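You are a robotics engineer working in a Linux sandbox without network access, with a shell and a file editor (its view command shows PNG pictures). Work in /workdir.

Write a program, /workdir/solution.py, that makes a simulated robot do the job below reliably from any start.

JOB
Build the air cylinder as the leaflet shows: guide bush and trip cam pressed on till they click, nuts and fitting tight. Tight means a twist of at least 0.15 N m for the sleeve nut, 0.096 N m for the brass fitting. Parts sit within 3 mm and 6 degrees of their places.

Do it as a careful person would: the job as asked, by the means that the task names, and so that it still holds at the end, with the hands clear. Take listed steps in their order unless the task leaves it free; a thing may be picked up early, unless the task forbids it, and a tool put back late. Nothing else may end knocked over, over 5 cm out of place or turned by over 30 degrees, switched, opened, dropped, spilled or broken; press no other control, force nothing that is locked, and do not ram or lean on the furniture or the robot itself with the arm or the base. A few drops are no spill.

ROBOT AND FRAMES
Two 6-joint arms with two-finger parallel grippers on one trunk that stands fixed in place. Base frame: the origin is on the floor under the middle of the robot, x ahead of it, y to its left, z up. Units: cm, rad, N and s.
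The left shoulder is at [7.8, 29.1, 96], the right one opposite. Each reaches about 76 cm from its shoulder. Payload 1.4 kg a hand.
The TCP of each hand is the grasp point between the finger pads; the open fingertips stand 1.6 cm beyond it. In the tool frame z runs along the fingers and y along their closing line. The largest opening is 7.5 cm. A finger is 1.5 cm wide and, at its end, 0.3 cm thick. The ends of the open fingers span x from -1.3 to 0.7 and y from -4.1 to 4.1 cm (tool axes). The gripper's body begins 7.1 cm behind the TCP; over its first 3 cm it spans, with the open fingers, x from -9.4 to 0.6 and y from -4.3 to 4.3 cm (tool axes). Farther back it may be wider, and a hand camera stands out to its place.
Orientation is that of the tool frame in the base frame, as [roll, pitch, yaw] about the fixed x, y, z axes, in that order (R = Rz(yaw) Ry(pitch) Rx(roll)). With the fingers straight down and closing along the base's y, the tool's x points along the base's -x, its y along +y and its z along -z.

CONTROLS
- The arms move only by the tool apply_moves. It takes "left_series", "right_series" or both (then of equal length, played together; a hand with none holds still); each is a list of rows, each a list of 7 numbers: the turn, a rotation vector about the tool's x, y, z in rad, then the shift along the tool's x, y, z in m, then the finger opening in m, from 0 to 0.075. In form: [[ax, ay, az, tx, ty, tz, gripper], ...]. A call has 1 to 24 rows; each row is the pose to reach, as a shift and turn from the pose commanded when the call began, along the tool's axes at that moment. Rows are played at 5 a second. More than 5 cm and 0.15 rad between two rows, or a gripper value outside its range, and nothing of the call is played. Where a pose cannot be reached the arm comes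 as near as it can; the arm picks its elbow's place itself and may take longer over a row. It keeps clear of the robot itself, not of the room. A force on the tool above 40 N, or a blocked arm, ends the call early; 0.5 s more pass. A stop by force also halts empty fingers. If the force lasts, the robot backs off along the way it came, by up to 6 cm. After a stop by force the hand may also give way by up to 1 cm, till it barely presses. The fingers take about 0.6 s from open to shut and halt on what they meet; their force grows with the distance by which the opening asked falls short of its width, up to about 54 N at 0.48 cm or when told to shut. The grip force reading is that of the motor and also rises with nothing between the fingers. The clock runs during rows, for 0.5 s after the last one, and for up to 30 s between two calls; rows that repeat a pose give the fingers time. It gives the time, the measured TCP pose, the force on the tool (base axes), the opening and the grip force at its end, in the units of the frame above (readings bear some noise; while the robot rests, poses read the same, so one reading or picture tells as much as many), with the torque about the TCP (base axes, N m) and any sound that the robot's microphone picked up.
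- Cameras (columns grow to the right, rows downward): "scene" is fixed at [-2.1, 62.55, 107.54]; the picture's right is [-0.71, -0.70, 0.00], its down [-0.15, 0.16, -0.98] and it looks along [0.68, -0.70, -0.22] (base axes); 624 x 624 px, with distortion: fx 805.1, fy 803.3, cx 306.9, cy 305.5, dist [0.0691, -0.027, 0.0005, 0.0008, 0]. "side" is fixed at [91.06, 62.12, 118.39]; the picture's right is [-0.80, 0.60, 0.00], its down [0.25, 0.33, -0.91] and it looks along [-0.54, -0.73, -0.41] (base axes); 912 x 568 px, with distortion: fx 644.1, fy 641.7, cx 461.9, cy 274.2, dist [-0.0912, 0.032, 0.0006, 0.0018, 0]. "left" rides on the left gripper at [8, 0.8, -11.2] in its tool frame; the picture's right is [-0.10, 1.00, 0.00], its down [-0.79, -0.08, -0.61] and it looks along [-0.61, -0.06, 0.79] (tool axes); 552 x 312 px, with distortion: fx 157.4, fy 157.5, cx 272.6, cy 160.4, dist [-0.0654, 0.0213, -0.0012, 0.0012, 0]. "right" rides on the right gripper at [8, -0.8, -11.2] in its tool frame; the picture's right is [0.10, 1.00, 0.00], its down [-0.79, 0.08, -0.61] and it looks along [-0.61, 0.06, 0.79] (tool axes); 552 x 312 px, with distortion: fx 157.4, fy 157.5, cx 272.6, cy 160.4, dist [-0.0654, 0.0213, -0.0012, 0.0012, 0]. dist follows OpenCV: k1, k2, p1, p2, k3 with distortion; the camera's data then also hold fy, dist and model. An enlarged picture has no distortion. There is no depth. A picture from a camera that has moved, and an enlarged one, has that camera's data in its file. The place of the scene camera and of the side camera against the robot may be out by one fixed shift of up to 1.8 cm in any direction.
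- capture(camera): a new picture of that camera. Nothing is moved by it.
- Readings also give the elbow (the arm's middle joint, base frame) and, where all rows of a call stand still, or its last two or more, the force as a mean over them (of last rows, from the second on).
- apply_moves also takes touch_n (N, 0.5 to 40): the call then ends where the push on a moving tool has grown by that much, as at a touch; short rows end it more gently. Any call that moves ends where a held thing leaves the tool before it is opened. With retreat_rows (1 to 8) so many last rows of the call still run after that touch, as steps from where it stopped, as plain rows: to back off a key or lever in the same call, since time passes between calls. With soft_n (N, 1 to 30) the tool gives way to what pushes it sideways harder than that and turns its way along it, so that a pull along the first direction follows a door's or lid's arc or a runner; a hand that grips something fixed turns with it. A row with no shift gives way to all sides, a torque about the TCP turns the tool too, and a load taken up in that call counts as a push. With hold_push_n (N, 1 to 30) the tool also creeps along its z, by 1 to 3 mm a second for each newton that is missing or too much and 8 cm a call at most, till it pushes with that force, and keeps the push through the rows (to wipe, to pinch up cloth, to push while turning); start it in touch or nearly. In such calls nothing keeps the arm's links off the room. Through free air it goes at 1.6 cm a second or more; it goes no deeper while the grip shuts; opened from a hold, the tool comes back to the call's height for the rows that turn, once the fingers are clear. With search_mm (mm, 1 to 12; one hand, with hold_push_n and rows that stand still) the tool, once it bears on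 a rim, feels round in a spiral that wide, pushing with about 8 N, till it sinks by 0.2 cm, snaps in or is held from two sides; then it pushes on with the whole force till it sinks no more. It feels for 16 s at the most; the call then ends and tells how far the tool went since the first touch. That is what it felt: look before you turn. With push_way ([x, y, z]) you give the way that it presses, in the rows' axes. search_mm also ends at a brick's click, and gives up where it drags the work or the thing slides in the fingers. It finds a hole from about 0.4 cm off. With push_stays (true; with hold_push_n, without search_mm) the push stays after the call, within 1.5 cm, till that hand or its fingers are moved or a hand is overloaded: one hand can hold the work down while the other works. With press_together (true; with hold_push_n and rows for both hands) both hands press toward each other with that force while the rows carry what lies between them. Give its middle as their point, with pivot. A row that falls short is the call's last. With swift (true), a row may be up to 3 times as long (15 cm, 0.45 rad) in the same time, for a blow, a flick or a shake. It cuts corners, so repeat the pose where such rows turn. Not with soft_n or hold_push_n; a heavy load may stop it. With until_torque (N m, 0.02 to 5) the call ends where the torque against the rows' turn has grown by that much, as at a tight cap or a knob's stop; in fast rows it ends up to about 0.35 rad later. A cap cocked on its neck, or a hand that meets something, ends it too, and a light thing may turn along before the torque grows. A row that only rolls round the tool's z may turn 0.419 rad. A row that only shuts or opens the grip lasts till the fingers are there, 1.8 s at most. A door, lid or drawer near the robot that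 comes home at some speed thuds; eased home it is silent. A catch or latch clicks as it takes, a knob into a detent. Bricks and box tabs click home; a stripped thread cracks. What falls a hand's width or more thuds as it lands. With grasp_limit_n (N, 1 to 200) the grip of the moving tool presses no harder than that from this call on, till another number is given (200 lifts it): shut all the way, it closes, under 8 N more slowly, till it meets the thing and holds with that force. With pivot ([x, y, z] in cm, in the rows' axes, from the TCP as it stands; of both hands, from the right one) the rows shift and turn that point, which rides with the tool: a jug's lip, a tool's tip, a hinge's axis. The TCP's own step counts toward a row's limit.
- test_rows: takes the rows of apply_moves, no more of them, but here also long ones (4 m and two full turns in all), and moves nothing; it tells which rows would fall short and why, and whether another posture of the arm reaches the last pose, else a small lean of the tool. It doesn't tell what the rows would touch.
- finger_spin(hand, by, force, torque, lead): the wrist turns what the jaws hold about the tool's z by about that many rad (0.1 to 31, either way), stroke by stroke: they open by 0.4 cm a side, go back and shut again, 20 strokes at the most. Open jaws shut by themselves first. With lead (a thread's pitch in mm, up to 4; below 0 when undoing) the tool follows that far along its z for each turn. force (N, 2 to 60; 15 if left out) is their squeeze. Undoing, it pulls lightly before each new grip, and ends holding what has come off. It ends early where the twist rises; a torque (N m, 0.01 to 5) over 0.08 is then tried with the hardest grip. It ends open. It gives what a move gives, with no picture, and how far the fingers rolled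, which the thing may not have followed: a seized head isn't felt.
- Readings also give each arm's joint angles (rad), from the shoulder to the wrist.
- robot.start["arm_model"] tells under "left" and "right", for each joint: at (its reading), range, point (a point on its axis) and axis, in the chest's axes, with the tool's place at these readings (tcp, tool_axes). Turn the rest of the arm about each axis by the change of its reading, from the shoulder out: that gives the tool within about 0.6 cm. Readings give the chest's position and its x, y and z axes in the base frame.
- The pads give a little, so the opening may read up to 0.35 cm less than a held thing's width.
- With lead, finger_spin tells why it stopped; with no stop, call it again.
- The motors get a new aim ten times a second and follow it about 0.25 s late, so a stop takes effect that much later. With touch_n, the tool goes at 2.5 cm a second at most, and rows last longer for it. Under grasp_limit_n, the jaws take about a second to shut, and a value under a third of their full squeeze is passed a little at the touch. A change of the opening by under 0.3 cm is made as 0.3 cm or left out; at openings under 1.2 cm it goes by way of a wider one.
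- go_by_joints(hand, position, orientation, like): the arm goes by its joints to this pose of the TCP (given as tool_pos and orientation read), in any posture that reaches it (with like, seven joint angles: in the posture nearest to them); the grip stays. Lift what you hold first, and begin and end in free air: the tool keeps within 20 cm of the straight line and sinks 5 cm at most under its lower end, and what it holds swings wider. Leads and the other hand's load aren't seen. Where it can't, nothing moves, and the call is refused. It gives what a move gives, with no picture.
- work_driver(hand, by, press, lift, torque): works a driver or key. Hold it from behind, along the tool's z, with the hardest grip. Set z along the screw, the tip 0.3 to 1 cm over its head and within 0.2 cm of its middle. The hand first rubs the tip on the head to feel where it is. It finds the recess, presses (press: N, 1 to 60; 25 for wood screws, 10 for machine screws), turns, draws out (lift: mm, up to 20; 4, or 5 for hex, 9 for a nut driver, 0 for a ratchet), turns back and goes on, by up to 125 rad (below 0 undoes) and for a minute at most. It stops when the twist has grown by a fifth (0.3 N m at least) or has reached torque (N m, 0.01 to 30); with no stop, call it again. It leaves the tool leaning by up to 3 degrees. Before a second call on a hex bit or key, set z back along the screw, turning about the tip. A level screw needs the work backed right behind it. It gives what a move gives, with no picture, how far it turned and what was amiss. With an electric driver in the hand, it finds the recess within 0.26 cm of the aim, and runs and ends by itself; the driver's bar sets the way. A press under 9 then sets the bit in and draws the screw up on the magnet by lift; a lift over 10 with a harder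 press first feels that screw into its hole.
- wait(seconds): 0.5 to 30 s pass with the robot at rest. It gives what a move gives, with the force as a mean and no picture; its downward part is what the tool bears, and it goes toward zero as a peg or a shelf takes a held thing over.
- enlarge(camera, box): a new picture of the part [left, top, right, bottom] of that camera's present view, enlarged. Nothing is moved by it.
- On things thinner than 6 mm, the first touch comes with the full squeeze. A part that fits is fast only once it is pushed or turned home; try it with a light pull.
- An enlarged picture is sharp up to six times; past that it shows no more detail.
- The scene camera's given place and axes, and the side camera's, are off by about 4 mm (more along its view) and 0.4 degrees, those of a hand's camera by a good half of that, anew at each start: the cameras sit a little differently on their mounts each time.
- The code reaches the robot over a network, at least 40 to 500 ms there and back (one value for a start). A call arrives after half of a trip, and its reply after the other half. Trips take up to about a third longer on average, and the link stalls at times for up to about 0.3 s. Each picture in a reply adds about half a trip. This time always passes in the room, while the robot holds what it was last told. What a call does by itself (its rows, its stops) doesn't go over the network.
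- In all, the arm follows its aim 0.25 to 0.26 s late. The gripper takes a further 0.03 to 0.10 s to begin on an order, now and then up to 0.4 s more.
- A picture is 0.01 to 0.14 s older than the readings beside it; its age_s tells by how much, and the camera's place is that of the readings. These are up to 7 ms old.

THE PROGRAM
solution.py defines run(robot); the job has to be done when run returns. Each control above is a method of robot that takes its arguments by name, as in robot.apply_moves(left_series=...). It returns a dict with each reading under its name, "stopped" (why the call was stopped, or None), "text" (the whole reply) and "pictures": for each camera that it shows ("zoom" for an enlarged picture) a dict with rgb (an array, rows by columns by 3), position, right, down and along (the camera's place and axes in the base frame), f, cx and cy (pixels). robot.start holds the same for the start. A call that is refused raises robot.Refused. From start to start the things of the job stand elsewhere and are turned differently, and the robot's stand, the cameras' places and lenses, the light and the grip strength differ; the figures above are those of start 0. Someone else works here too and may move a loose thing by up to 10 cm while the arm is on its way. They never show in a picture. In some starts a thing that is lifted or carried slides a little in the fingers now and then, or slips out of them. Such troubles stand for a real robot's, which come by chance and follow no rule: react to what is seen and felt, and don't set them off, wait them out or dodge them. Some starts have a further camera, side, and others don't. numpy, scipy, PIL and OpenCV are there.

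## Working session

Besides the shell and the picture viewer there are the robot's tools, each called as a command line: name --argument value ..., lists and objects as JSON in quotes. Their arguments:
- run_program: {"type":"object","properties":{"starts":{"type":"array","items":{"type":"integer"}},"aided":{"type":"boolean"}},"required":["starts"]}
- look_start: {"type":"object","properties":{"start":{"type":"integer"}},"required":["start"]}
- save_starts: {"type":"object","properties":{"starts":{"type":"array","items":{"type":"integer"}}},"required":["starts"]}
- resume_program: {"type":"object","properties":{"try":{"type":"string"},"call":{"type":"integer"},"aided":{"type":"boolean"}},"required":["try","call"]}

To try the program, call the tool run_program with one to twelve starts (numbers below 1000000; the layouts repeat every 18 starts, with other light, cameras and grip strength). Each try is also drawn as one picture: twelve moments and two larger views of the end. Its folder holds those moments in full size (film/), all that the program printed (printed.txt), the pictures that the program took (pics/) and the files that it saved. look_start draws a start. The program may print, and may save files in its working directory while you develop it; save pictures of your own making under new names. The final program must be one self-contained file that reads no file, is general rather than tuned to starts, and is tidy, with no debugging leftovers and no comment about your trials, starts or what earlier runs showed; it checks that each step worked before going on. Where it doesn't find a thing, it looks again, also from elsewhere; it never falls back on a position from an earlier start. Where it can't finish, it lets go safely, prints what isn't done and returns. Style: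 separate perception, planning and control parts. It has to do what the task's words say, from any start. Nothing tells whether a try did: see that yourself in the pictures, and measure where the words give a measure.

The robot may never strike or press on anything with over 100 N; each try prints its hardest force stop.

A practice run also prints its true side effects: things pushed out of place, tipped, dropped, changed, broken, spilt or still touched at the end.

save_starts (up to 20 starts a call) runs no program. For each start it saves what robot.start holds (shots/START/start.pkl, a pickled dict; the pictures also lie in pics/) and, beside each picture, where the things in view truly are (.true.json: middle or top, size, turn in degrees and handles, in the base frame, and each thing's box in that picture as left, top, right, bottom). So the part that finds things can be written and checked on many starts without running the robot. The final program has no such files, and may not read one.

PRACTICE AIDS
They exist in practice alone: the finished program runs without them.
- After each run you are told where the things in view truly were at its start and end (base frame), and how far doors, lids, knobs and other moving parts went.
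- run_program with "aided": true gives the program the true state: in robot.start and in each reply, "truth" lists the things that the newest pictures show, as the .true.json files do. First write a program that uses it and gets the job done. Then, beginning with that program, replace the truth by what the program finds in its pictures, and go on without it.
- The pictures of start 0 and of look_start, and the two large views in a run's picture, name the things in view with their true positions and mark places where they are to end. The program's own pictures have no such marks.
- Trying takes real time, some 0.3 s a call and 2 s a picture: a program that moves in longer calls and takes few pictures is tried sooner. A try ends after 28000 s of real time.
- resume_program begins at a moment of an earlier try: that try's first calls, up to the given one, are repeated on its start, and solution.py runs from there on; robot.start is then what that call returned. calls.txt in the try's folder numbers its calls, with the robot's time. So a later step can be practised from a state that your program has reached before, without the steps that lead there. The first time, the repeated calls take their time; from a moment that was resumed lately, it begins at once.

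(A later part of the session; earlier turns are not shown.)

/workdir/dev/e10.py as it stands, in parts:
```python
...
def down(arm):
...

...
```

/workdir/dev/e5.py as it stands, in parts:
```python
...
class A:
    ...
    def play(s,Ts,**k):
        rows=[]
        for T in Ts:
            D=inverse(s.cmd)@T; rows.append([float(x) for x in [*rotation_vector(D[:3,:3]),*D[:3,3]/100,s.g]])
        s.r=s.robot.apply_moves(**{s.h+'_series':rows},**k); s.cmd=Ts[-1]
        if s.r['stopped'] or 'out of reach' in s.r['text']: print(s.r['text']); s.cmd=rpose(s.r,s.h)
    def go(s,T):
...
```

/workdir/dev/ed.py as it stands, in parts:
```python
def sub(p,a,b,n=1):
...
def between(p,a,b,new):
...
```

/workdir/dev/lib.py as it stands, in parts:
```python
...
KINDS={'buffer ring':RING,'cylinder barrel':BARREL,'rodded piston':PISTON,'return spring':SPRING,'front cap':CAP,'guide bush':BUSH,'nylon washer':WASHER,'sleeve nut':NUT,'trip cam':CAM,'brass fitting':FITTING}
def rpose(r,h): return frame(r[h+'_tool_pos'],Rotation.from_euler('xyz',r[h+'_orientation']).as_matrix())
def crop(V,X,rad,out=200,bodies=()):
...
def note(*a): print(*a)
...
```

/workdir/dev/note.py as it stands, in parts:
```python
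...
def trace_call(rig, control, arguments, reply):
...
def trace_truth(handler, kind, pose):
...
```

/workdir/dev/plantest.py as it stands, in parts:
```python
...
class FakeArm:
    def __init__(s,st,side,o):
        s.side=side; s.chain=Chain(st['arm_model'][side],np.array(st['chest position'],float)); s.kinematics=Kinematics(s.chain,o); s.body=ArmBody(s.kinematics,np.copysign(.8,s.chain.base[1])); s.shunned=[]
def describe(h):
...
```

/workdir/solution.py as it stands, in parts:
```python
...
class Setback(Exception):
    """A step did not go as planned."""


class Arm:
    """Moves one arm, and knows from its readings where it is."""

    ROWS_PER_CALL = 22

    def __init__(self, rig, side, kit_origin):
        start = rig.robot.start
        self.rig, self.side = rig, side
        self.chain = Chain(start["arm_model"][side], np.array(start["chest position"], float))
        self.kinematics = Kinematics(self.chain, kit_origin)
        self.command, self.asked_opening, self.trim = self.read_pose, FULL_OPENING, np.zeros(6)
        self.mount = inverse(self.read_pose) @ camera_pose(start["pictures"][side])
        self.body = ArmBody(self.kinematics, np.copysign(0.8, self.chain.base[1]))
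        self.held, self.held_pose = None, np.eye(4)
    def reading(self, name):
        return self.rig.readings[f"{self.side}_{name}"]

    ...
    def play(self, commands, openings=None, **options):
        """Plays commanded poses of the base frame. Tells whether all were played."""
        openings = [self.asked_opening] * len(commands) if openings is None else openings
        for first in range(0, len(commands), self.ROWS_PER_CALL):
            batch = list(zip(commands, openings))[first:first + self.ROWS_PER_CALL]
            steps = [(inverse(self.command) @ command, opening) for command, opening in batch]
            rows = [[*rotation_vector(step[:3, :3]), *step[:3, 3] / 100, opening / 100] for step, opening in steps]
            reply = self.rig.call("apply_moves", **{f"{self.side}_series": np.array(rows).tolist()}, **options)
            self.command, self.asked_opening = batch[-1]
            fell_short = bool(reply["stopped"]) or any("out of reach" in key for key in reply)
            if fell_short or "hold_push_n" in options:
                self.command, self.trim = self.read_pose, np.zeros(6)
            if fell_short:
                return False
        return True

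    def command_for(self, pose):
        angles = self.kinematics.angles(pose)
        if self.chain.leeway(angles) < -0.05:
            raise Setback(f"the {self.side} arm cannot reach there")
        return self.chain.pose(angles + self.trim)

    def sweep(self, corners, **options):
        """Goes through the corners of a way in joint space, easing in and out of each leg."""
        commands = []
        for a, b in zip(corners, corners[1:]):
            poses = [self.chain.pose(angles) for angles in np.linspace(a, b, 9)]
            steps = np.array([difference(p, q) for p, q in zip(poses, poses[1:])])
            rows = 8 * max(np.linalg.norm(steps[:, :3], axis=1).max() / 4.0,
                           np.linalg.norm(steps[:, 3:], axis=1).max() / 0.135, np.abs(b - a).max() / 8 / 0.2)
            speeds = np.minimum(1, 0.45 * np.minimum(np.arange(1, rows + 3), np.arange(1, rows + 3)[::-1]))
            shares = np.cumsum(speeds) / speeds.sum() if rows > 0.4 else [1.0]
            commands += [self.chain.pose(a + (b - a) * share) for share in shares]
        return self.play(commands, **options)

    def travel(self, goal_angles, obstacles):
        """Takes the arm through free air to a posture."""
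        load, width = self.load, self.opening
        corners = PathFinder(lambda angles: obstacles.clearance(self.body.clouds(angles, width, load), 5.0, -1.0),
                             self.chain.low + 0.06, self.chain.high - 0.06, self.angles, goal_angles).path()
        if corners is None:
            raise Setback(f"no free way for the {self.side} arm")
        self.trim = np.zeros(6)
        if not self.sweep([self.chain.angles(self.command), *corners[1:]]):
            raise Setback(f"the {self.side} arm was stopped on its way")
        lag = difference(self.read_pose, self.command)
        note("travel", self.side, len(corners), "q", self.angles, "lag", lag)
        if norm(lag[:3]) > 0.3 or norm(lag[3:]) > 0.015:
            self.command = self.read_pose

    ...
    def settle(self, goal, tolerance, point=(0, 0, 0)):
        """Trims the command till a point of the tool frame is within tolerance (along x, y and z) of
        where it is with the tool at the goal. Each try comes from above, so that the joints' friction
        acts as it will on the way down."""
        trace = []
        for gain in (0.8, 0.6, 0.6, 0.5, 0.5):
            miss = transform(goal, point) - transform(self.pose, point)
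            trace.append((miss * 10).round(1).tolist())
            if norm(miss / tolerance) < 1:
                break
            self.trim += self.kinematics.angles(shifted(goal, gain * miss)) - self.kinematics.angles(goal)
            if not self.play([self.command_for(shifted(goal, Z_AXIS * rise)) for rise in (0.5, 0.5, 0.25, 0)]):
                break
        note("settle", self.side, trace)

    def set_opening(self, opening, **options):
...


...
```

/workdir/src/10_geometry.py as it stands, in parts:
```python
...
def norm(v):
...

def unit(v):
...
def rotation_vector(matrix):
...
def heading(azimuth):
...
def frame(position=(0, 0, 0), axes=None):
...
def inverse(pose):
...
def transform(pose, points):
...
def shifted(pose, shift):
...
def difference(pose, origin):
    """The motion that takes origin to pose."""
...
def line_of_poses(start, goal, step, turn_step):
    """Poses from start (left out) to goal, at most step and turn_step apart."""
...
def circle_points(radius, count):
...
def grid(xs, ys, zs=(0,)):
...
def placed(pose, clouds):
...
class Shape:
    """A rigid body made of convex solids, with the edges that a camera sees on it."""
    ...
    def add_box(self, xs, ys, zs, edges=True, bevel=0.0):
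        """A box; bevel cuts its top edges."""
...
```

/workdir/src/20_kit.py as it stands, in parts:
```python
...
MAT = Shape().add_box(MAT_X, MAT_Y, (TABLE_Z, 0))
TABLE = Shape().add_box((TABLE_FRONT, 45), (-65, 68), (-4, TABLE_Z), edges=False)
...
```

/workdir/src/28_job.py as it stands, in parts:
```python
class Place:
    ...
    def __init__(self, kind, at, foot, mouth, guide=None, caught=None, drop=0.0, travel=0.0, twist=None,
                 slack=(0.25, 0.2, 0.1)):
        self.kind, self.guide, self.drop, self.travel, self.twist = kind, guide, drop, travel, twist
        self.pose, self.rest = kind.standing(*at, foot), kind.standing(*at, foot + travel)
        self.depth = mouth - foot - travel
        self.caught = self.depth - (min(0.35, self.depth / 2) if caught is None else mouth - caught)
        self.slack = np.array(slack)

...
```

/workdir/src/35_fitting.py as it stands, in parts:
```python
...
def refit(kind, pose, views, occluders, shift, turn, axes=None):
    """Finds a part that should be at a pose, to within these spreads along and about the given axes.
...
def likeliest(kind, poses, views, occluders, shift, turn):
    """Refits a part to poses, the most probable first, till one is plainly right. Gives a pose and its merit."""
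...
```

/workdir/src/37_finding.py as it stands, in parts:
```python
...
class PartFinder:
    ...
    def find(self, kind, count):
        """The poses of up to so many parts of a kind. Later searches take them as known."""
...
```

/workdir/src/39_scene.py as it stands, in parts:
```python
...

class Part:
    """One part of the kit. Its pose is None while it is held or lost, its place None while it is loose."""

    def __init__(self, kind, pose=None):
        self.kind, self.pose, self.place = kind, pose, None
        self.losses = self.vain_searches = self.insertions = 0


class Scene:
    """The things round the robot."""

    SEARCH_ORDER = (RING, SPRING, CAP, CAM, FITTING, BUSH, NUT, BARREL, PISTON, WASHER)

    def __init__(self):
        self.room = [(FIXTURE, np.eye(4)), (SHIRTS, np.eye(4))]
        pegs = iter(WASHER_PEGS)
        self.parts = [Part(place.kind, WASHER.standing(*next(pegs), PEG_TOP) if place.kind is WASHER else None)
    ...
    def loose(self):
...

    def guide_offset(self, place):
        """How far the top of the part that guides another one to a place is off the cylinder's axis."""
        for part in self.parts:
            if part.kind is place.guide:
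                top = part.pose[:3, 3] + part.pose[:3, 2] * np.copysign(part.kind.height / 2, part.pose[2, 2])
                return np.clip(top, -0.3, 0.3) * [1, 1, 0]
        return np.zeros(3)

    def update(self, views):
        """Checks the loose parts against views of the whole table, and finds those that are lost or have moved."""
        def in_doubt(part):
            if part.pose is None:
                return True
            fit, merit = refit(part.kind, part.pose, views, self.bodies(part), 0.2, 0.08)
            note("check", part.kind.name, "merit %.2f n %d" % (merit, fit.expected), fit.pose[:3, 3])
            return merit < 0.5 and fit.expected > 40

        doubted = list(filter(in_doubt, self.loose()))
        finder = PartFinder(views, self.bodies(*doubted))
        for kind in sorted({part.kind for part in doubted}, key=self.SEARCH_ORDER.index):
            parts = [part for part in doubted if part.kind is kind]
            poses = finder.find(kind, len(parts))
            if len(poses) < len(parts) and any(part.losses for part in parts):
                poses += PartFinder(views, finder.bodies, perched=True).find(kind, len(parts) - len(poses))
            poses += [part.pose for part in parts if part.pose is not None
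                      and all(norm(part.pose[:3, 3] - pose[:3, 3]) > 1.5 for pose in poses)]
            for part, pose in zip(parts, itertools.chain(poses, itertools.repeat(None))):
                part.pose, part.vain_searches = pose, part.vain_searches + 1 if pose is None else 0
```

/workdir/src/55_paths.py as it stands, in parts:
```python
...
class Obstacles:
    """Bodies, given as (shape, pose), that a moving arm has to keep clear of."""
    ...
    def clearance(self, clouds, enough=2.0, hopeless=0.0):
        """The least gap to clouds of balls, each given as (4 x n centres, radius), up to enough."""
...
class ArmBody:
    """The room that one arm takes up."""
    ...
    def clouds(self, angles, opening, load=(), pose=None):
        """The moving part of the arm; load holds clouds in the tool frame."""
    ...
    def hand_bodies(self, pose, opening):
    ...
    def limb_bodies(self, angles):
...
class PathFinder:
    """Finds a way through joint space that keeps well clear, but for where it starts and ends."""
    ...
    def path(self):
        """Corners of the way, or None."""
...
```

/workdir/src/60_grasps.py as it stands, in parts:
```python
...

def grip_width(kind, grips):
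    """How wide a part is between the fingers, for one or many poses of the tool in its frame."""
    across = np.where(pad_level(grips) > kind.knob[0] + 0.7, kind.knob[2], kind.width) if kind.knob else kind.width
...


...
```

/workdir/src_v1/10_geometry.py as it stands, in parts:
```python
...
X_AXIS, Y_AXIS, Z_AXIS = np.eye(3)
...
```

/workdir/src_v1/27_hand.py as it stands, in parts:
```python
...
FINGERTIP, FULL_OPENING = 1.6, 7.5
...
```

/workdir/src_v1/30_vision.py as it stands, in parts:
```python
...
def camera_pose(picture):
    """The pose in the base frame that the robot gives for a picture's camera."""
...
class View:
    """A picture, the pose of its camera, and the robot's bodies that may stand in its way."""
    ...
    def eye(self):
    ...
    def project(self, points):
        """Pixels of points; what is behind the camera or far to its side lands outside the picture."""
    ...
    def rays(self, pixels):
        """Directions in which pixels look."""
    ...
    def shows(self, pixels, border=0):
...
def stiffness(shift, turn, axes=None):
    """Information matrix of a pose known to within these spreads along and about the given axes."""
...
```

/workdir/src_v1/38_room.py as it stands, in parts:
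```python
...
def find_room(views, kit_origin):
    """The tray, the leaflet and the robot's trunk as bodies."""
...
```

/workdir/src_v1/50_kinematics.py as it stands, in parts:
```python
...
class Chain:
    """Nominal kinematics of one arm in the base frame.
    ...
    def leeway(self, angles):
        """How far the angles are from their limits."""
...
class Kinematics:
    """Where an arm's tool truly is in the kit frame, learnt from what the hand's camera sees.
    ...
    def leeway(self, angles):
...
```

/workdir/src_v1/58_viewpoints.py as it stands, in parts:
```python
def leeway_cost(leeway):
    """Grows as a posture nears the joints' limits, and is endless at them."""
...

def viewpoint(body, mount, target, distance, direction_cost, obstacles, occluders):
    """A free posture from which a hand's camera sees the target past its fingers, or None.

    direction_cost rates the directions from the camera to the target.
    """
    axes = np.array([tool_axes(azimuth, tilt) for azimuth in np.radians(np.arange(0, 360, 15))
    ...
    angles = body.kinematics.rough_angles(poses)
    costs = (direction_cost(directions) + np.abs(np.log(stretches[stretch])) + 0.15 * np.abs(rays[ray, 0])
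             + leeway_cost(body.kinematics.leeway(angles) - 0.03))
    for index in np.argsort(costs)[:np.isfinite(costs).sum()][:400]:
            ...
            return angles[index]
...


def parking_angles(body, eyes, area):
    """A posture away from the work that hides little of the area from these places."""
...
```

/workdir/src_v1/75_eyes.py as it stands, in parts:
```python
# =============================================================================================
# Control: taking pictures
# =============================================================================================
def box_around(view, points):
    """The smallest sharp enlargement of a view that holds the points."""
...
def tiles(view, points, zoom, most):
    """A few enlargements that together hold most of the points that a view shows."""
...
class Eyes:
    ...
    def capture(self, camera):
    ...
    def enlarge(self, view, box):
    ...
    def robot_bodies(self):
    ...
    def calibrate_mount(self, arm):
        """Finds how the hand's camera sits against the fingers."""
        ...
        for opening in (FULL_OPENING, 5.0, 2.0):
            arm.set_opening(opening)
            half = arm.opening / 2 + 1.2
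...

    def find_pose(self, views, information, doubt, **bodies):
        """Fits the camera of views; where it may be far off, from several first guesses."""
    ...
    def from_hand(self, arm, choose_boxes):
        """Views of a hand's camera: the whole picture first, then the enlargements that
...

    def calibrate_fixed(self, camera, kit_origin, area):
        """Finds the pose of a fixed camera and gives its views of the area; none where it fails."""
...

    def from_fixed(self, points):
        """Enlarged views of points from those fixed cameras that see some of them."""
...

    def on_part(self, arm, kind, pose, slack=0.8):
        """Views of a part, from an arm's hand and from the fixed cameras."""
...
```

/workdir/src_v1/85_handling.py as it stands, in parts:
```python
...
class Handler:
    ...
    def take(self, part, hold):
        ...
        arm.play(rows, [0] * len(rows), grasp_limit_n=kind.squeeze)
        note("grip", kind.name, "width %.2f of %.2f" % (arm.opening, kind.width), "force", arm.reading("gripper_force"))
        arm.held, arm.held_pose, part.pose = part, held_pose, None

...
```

```bash
cd /workdir; cat > src/70_arm.py <<'EOF'


# =============================================================================================
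# Control: the arms
# =============================================================================================

class Setback(Exception):
    """A step did not go as planned."""


class Arm:
    """Moves one arm, and knows from its readings where it is.

    held is the Part in its fingers and held_pose that part's pose in the tool frame. stop tells why
    the last move ended early, and shunned lists the poses of the tool in which something has failed.
    """

    ROWS_PER_CALL = 22

    def __init__(self, rig, side, kit_origin):
        start = rig.robot.start
        self.rig, self.side = rig, side
        self.chain = Chain(start["arm_model"][side], np.array(start["chest position"], float))
        self.kinematics = Kinematics(self.chain, kit_origin)
        self.command, self.asked_opening, self.trim = self.read_pose, self.opening, np.zeros(6)
        self.mount = inverse(self.read_pose) @ camera_pose(start["pictures"][side])
        self.body = ArmBody(self.kinematics, np.copysign(0.8, self.chain.base[1]))
        self.held, self.held_pose, self.stop, self.shunned = None, np.eye(4), "", []

    def reading(self, name):
        return self.rig.readings[f"{self.side}_{name}"]

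    @property
    def read_pose(self):
        return frame(self.reading("tool_pos"), Rotation.from_euler("xyz", self.reading("orientation")).as_matrix())

    @property
    def angles(self):
        return self.chain.angles(self.read_pose)

    @property
    def pose(self):
        return self.kinematics.pose(self.angles)

    @property
    def opening(self):
        return self.reading("grip_width")

    @property
    def load(self):
        return placed(self.held_pose, self.held.kind.clouds) if self.held else []

    def bodies(self):
        return self.body.hand_bodies(self.pose, self.opening) + self.body.limb_bodies(self.angles)

    def play(self, commands, openings=None, **options):
        """Plays commanded poses of the base frame. Tells whether all were played."""
        openings = [self.asked_opening] * len(commands) if openings is None else openings
        for first in range(0, len(commands), self.ROWS_PER_CALL):
            batch, start = list(zip(commands, openings))[first:first + self.ROWS_PER_CALL], self.command
            steps = [(inverse(start) @ command, opening) for command, opening in batch]
            rows = [[*rotation_vector(step[:3, :3]), *step[:3, 3] / 100, opening / 100] for step, opening in steps]
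            reply = self.rig.call("apply_moves", **{f"{self.side}_series": np.array(rows).tolist()}, **options)
            self.command, self.asked_opening = batch[-1]
            self.stop = reply["stopped"] or next((key for key in reply if "out of reach" in key), "")
            if "row's line" in self.stop:
                self.command = min(line_of_poses(start, self.command, 0.02, 0.1),
                                   key=lambda pose: norm(pose[:3, 3] - self.reading("tool_pos")))
            elif self.stop:
                self.command, self.trim = self.read_pose, np.zeros(6)
            self.check_load()
            if self.stop:
                return False
        return True

    def check_load(self):
        part = self.held
        if part and self.opening < 0.45 * min(part.kind.width, part.kind.height):
            self.held, part.losses = None, part.losses + 1
            raise Setback(f"the {part.kind.name} slipped out of the fingers")

    def command_for(self, pose):
        angles = self.kinematics.angles(pose)
        if self.chain.leeway(angles) < -0.05:
            raise Setback(f"the {self.side} arm cannot reach there")
        return self.chain.pose(angles + self.trim)

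    def sweep(self, corners):
        """Goes through the corners of a way in joint space, easing in and out of each leg."""
        commands = []
        for a, b in zip(corners, corners[1:]):
            poses = [self.chain.pose(angles) for angles in np.linspace(a, b, 9)]
            steps = np.array([difference(p, q) for p, q in zip(poses, poses[1:])])
            rows = 8 * max(np.linalg.norm(steps[:, :3], axis=1).max() / 4.0,
                           np.linalg.norm(steps[:, 3:], axis=1).max() / 0.135, np.abs(b - a).max() / 8 / 0.2)
            speeds = np.minimum(1, 0.45 * np.minimum(np.arange(1, rows + 3), np.arange(1, rows + 3)[::-1]))
            shares = np.cumsum(speeds) / speeds.sum() if rows > 0.4 else [1.0]
            commands += [self.chain.pose(a + (b - a) * share) for share in shares]
        return self.play(commands)

    def travel(self, goal_angles, obstacles):
        """Takes the arm through free air to a posture."""
        load, width = self.load, self.opening
        corners = PathFinder(lambda angles: obstacles.clearance(self.body.clouds(angles, width, load), 5.0, -1.0),
                             self.chain.low + 0.06, self.chain.high - 0.06, self.angles, goal_angles).path()
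        if corners is None:
            raise Setback(f"no free way for the {self.side} arm")
        self.trim = np.zeros(6)
        if not self.sweep([self.chain.angles(self.command), *corners[1:]]):
            raise Setback(f"the {self.side} arm was stopped on its way")
        lag = difference(self.read_pose, self.command)
        note("travel", self.side, len(corners), "q", self.angles, "lag", lag)
        if norm(lag[:3]) > 0.3 or norm(lag[3:]) > 0.015:
            self.command = self.read_pose

    def commands_through(self, goals, step, turn_step=0.1):
        """Commands that take the tool in straight lines through poses of the kit frame."""
        corners = [self.command, *map(self.command_for, goals)]
        return [pose for a, b in zip(corners, corners[1:]) for pose in line_of_poses(a, b, step, turn_step)]

    def glide(self, *goals, step=1.0, **options):
        return self.play(self.commands_through(goals, step), **options)

    def settle(self, goal, tolerance, point=(0, 0, 0)):
        """Trims the command till a point of the tool frame is within tolerance (along x, y and z) of
        where it is with the tool at the goal. Each try comes from above, so that the joints' friction
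        acts as it will on the way down."""
        for gain in (0.8, 0.6, 0.6, 0.5, 0.5):
            miss = transform(goal, point) - transform(self.pose, point)
            note("settle", self.side, miss)
            if norm(miss / tolerance) < 1:
                break
            self.trim += self.kinematics.angles(shifted(goal, gain * miss)) - self.kinematics.angles(goal)
            if not self.glide(*(shifted(goal, Z_AXIS * rise) for rise in (0.5, 0.5, 0.25, 0))):
                break

    def open(self, opening):
        if abs(opening - self.asked_opening) > 0.05:
            self.play([self.command], [min(opening, FULL_OPENING)])

    def shut(self, squeeze, width, way=(), opening=0.0, **options):
        """Grips what should be of a width, after going a way with the fingers at an opening."""
        self.play([*way, (way or [self.command])[-1]], [opening] * len(way) + [0], grasp_limit_n=squeeze, **options)
        if self.opening > width + 0.15:
            self.play([self.command] * 3)
        note("grip", "width %.2f of %.2f" % (self.opening, width), "force", self.reading("gripper_force"))
        if not -0.5 < self.opening - width < 0.7:
            raise Setback("the fingers did not close on the part")


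class Rig:
    """The robot with its two arms, its latest readings and the number of clicks it has heard."""

    def __init__(self, robot, kit_origin):
        self.robot, self.readings, self.clicks = robot, dict(robot.start), 0
        self.arms = [Arm(self, side, kit_origin) for side in ("left", "right")]

    def call(self, control, **arguments):
        try:
            reply = getattr(self.robot, control)(**arguments)
        except self.robot.Refused as refusal:
            raise Setback(f"{control} was refused: {refusal}") from refusal
        self.readings.update(reply)
        self.clicks += any(sound in str(reply.get("heard")) for sound in ("snap", "click"))
        trace_call(self, control, arguments, reply)
        return reply

    def other(self, arm):
        return self.arms[1 - self.arms.index(arm)]

    def holder(self):
        return next((arm for arm in self.arms if arm.held), None)
EOF
python3 - <<'EOF'
exec(open('dev/ed.py').read())
sub('src/75_eyes.py','arm.set_opening(opening)','arm.open(opening)')
between('src/75_eyes.py','    def calibrate_fixed','    def from_fixed','''    def overview(self, camera, kit_origin, area):
        """A fixed camera's views of an area; none while its pose cannot be found from them."""
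        picture, known = self.capture(camera), self.fixed.get(camera)
        given = shifted(camera_pose(picture), -kit_origin)
        wide = View(camera, picture, known.pose if known else given, self.robot_bodies())
        views = [wide] + [self.enlarge(wide, box) for box in tiles(wide, area, 2.2, 3)]
        if not known:
            fit = self.find_pose(views, stiffness(2.5, 0.01), 3.0)
            note("fixed", camera, "share %.2f found %d" % (fit.share, fit.found), difference(fit.pose, given))
            if fit.share < self.GOOD_SHARE or fit.found < 150:
                return []
            for view in views:
                view.pose = fit.pose
            self.fixed[camera] = wide
        return views

''')
between('src/75_eyes.py','    def on_part',None,'''    def on(self, arm, points):
        """Views of points, from an arm's hand and from the fixed cameras."""
        def choose_boxes(wide):
            return [box_around(wide, points)] if wide.shows(wide.project(points)).any() else []

        return self.from_hand(arm, choose_boxes) + self.from_fixed(points)
''')
EOF
cat > src/80_survey.py <<'EOF'


# =============================================================================================
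# Control: looking over the table, and at single parts
# =============================================================================================

class Surveyor:
    """Takes the arms about the table, and keeps the scene up to date from their cameras."""

    AREA = grid(np.arange(-24, 22, 2), np.arange(-34, 35, 2))
    COLUMN = grid((-4, 0, 4), (-8, -4, 0, 4), range(2, 20, 3))
    OUTLOOKS = [((-12, 16, 0), (0.35, -0.1, -1)), ((0, 16, 0), (0.1, -0.6, -1)), ((6, 14, 0), (0.7, 0.1, -1))]

    def __init__(self, rig, eyes, scene, kit_origin):
        self.rig, self.eyes, self.scene, self.kit_origin = rig, eyes, scene, kit_origin
        pictures = rig.robot.start["pictures"]
        self.cameras = [camera for camera in pictures if camera not in ("left", "right")]
        places = [np.array(pictures[camera]["position"]) - kit_origin for camera in self.cameras]
        watched = np.vstack([self.AREA[::3], grid(range(-6, 7, 2), range(-6, 7, 2), [15])])
        self.parking = {arm: parking_angles(arm.body, places, watched) for arm in rig.arms}
        table_things = Shape().add_box((-25, 30), (-50, 60), (-1, 15)).add_box((18, 40), (-25, 25), (-1, 28))
        trunk = Shape().add_box((-8, 17.5), (-45, 45), (78, 88)).add_box((-5, 5), (-5, 5), (80, 160))
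        self.unexplored = [(table_things, np.eye(4)), (trunk, frame(-kit_origin))]
        self.uncalibrated, self.random = list(rig.arms), np.random.default_rng(0)

    def obstacles(self, arm):
        return Obstacles([*self.unexplored, (MAT, np.eye(4)), (TABLE, np.eye(4)), *self.scene.bodies(),
                          *self.rig.other(arm).bodies()])

    def go(self, arm, angles):
        """Takes an arm to a posture, with the other one parked."""
        self.park(self.rig.other(arm))
        arm.travel(angles, self.obstacles(arm))

    def park(self, arm):
        if np.abs(arm.angles - self.parking[arm]).max() > 0.15:
            arm.travel(self.parking[arm], self.obstacles(arm))

    def look_from(self, arm, target, distance, direction, occluders=()):
        """Takes a hand's camera to where it sees a point along about a direction. Tells whether it could."""
        self.park(self.rig.other(arm))
        angles = viewpoint(arm.body, arm.mount, target, distance, direction, self.obstacles(arm), occluders)
        if angles is not None:
            self.go(arm, angles)
            arm.open(FULL_OPENING)
        return angles is not None

    def hand_views(self, arm, again):
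        """Views of an arm's half of the table; when they are taken again, from other places and of the cylinder too."""
        mirror, views = np.array([1, np.sign(arm.chain.base[1]), 1]), []
        for target, direction in self.OUTLOOKS:
            shift, turn = self.random.uniform(-1, 1, (2, 3)) * [[4, 4, 0], [0.25, 0.25, 0]] * again
            if self.look_from(arm, target * mirror + shift, 38, direction * mirror + turn):
                if arm in self.uncalibrated:
                    self.eyes.calibrate_mount(arm)
                    self.uncalibrated.remove(arm)
                views += self.eyes.from_hand(arm, lambda wide: tiles(wide, self.AREA, 3, 4))
        if again and self.look_from(arm, Z_AXIS * 9, 28, (0.5, -0.6, -0.8) * mirror):
            views += self.eyes.from_hand(arm, lambda wide: [box_around(wide, self.COLUMN)])
        self.park(arm)
        return views

    def survey(self):
        """Looks over the whole table with all cameras."""
        views = [view for arm in self.rig.arms for view in self.hand_views(arm, again=not self.unexplored)]
        for camera in self.cameras:
            views += self.eyes.overview(camera, self.kit_origin, self.AREA)
        if self.unexplored:
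            self.scene.room += find_room(views, self.kit_origin)
            self.unexplored = []
        else:
            views += self.eyes.from_fixed(self.COLUMN)
        trace_survey(self, views)
        self.scene.update(views)


class Inspector:
    """Finds from close by how a part lies, or how it sits in the fingers."""

    def __init__(self, eyes, scene, surveyor):
        self.eyes, self.scene, self.surveyor = eyes, scene, surveyor

    @staticmethod
    def least_merit(part):
        """How clear a part's edges have to be; less so for one that has been hard to find."""
        return max(0.35, 0.58 - 0.06 * part.misses)

    @staticmethod
    def around(kind, poses, slack):
        return np.vstack([transform(pose, kind.corners + slack * unit(kind.corners)) for pose in poses])

    def look(self, arm, part, poses, shift=0.15, turn=0.06):
        """Looks for a part that should be near one of some poses, and notes where it is. Tells whether it was seen."""
        part.pose = poses[0]
        views = self.eyes.on(arm, self.around(part.kind, poses, 0.6 + 1.5 * shift))
        pose, merit = likeliest(part.kind, poses, views, self.scene.bodies(part), shift, turn)
        note("lying", part.kind.name, "merit %.2f" % merit, difference(pose, poses[0]), trace_truth(part.kind, pose))
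        if merit > self.least_merit(part):
            part.pose = pose
        return merit > self.least_merit(part)

    def look_again(self, arm, part, poses):
        """Looks for a part from elsewhere and in a wider round. If it isn't there, it counts as lost."""
        centre = poses[0][:3, 3]
        way = centre - (arm.pose @ arm.mount)[:3, 3]
        direction = heading(np.arctan2(way[1], way[0]) - np.copysign(0.8, arm.chain.base[1])) * 0.7 - Z_AXIS
        self.surveyor.look_from(arm, centre, 20, direction, self.scene.bodies(part))
        if not self.look(arm, part, poses, 0.45, 0.2):
            part.pose, part.misses = None, part.misses + 1
            raise Setback(f"the {part.kind.name} is not where it should be")

    def see_held(self, arm, place=None, shift=0.3, turn=0.1):
        """Finds how the held part sits in the fingers, and how the guide to a place stands. Tells whether it was seen."""
        part, guide = arm.held, place and self.scene.guide_to(place)
        points = self.around(part.kind, [arm.pose @ arm.held_pose], 0.8)
        if guide:
            points = np.vstack([points, circle_points(guide.kind.width / 2 + 0.6, 8) + Z_AXIS * (place.mouth - 1)])
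        views, tool = self.eyes.on(arm, points), arm.pose
        for spreads in (((shift, 0.1, shift), (0.03, turn, 0.03)), ((0.6, 0.2, 0.6), 0.3)):
            fit, merit = refit(part.kind, tool @ arm.held_pose, views, self.scene.bodies(), *spreads, tool[:3, :3])
            note("held", part.kind.name, "merit %.2f n %d" % (merit, fit.expected), difference(inverse(tool) @ fit.pose, arm.held_pose), trace_truth(part.kind, fit.pose))
            if merit > self.least_merit(part):
                arm.held_pose = inverse(tool) @ fit.pose
                break
        else:
            return False
        if guide:
            fit, merit = refit(guide.kind, guide.pose, views, [*self.scene.bodies(guide), (part.kind.shape, fit.pose)],
                               0.1, 0.015)
            note("guide", guide.kind.name, "merit %.2f n %d" % (merit, fit.expected), difference(fit.pose, guide.pose), trace_truth(guide.kind, fit.pose))
            guide.pose = fit.pose if merit > self.least_merit(guide) else guide.pose
        return True
EOF
python3 - <<'EOF'
exec(open('/workdir/dev/ed.py').read())
sub('src/58_viewpoints.py','''def viewpoint(body, mount, target, distance, direction_cost, obstacles, occluders):
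    """A free posture from which a hand's camera sees the target past its fingers, or None.

    direction_cost rates the directions from the camera to the target.
    """''','''def viewpoint(body, mount, target, distance, direction, obstacles, occluders):
    """A free posture from which a hand's camera sees the target past its fingers, along about a direction; or None."""''')
sub('src/58_viewpoints.py','''    costs = (direction_cost(directions) + np.abs(np.log(stretches[stretch])) + 0.15 * np.abs(rays[ray, 0])
             + leeway_cost(body.kinematics.leeway(angles) - 0.03))''','''    costs = (1.5 * np.linalg.norm(directions - unit(direction), axis=1) + np.abs(np.log(stretches[stretch]))
             + 0.15 * np.abs(rays[ray, 0]) + leeway_cost(body.kinematics.leeway(angles) - 0.03))''')
sub('src/28_job.py','''        self.kind, self.guide, self.drop, self.travel, self.twist = kind, guide, drop, travel, twist
''','''        self.kind, self.mouth, self.guide = kind, mouth, guide
        self.drop, self.travel, self.twist = drop, travel, twist
''')
between('src/39_scene.py','class Part','class Scene','''class Part:
    """One part of the kit. Its pose is None while it is held or lost, its place None while it is loose.

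    It counts how often it was dropped, not seen where it should be, searched for in vain and put in.
    """

    def __init__(self, kind, pose=None):
        self.kind, self.pose, self.place = kind, pose, None
        self.losses = self.misses = self.vain_searches = self.insertions = 0


''')
between('src/39_scene.py','    def guide_offset','    def update','''    def guide_to(self, place):
        return next((part for part in self.parts if part.kind is place.guide), None)

    def guide_offset(self, place):
        """How far the top of the part that guides another one to a place is off the cylinder's axis."""
        guide = self.guide_to(place)
        if not guide:
            return np.zeros(3)
        top = transform(guide.pose, Z_AXIS * np.copysign(guide.kind.height / 2, guide.pose[2, 2]))
        return np.clip(top, -0.3, 0.3) * [1, 1, 0]

''')
sub('src/39_scene.py','any(part.losses for part in parts)','any(part.losses or part.insertions for part in parts)')
EOF
```

```text
(no output)
```

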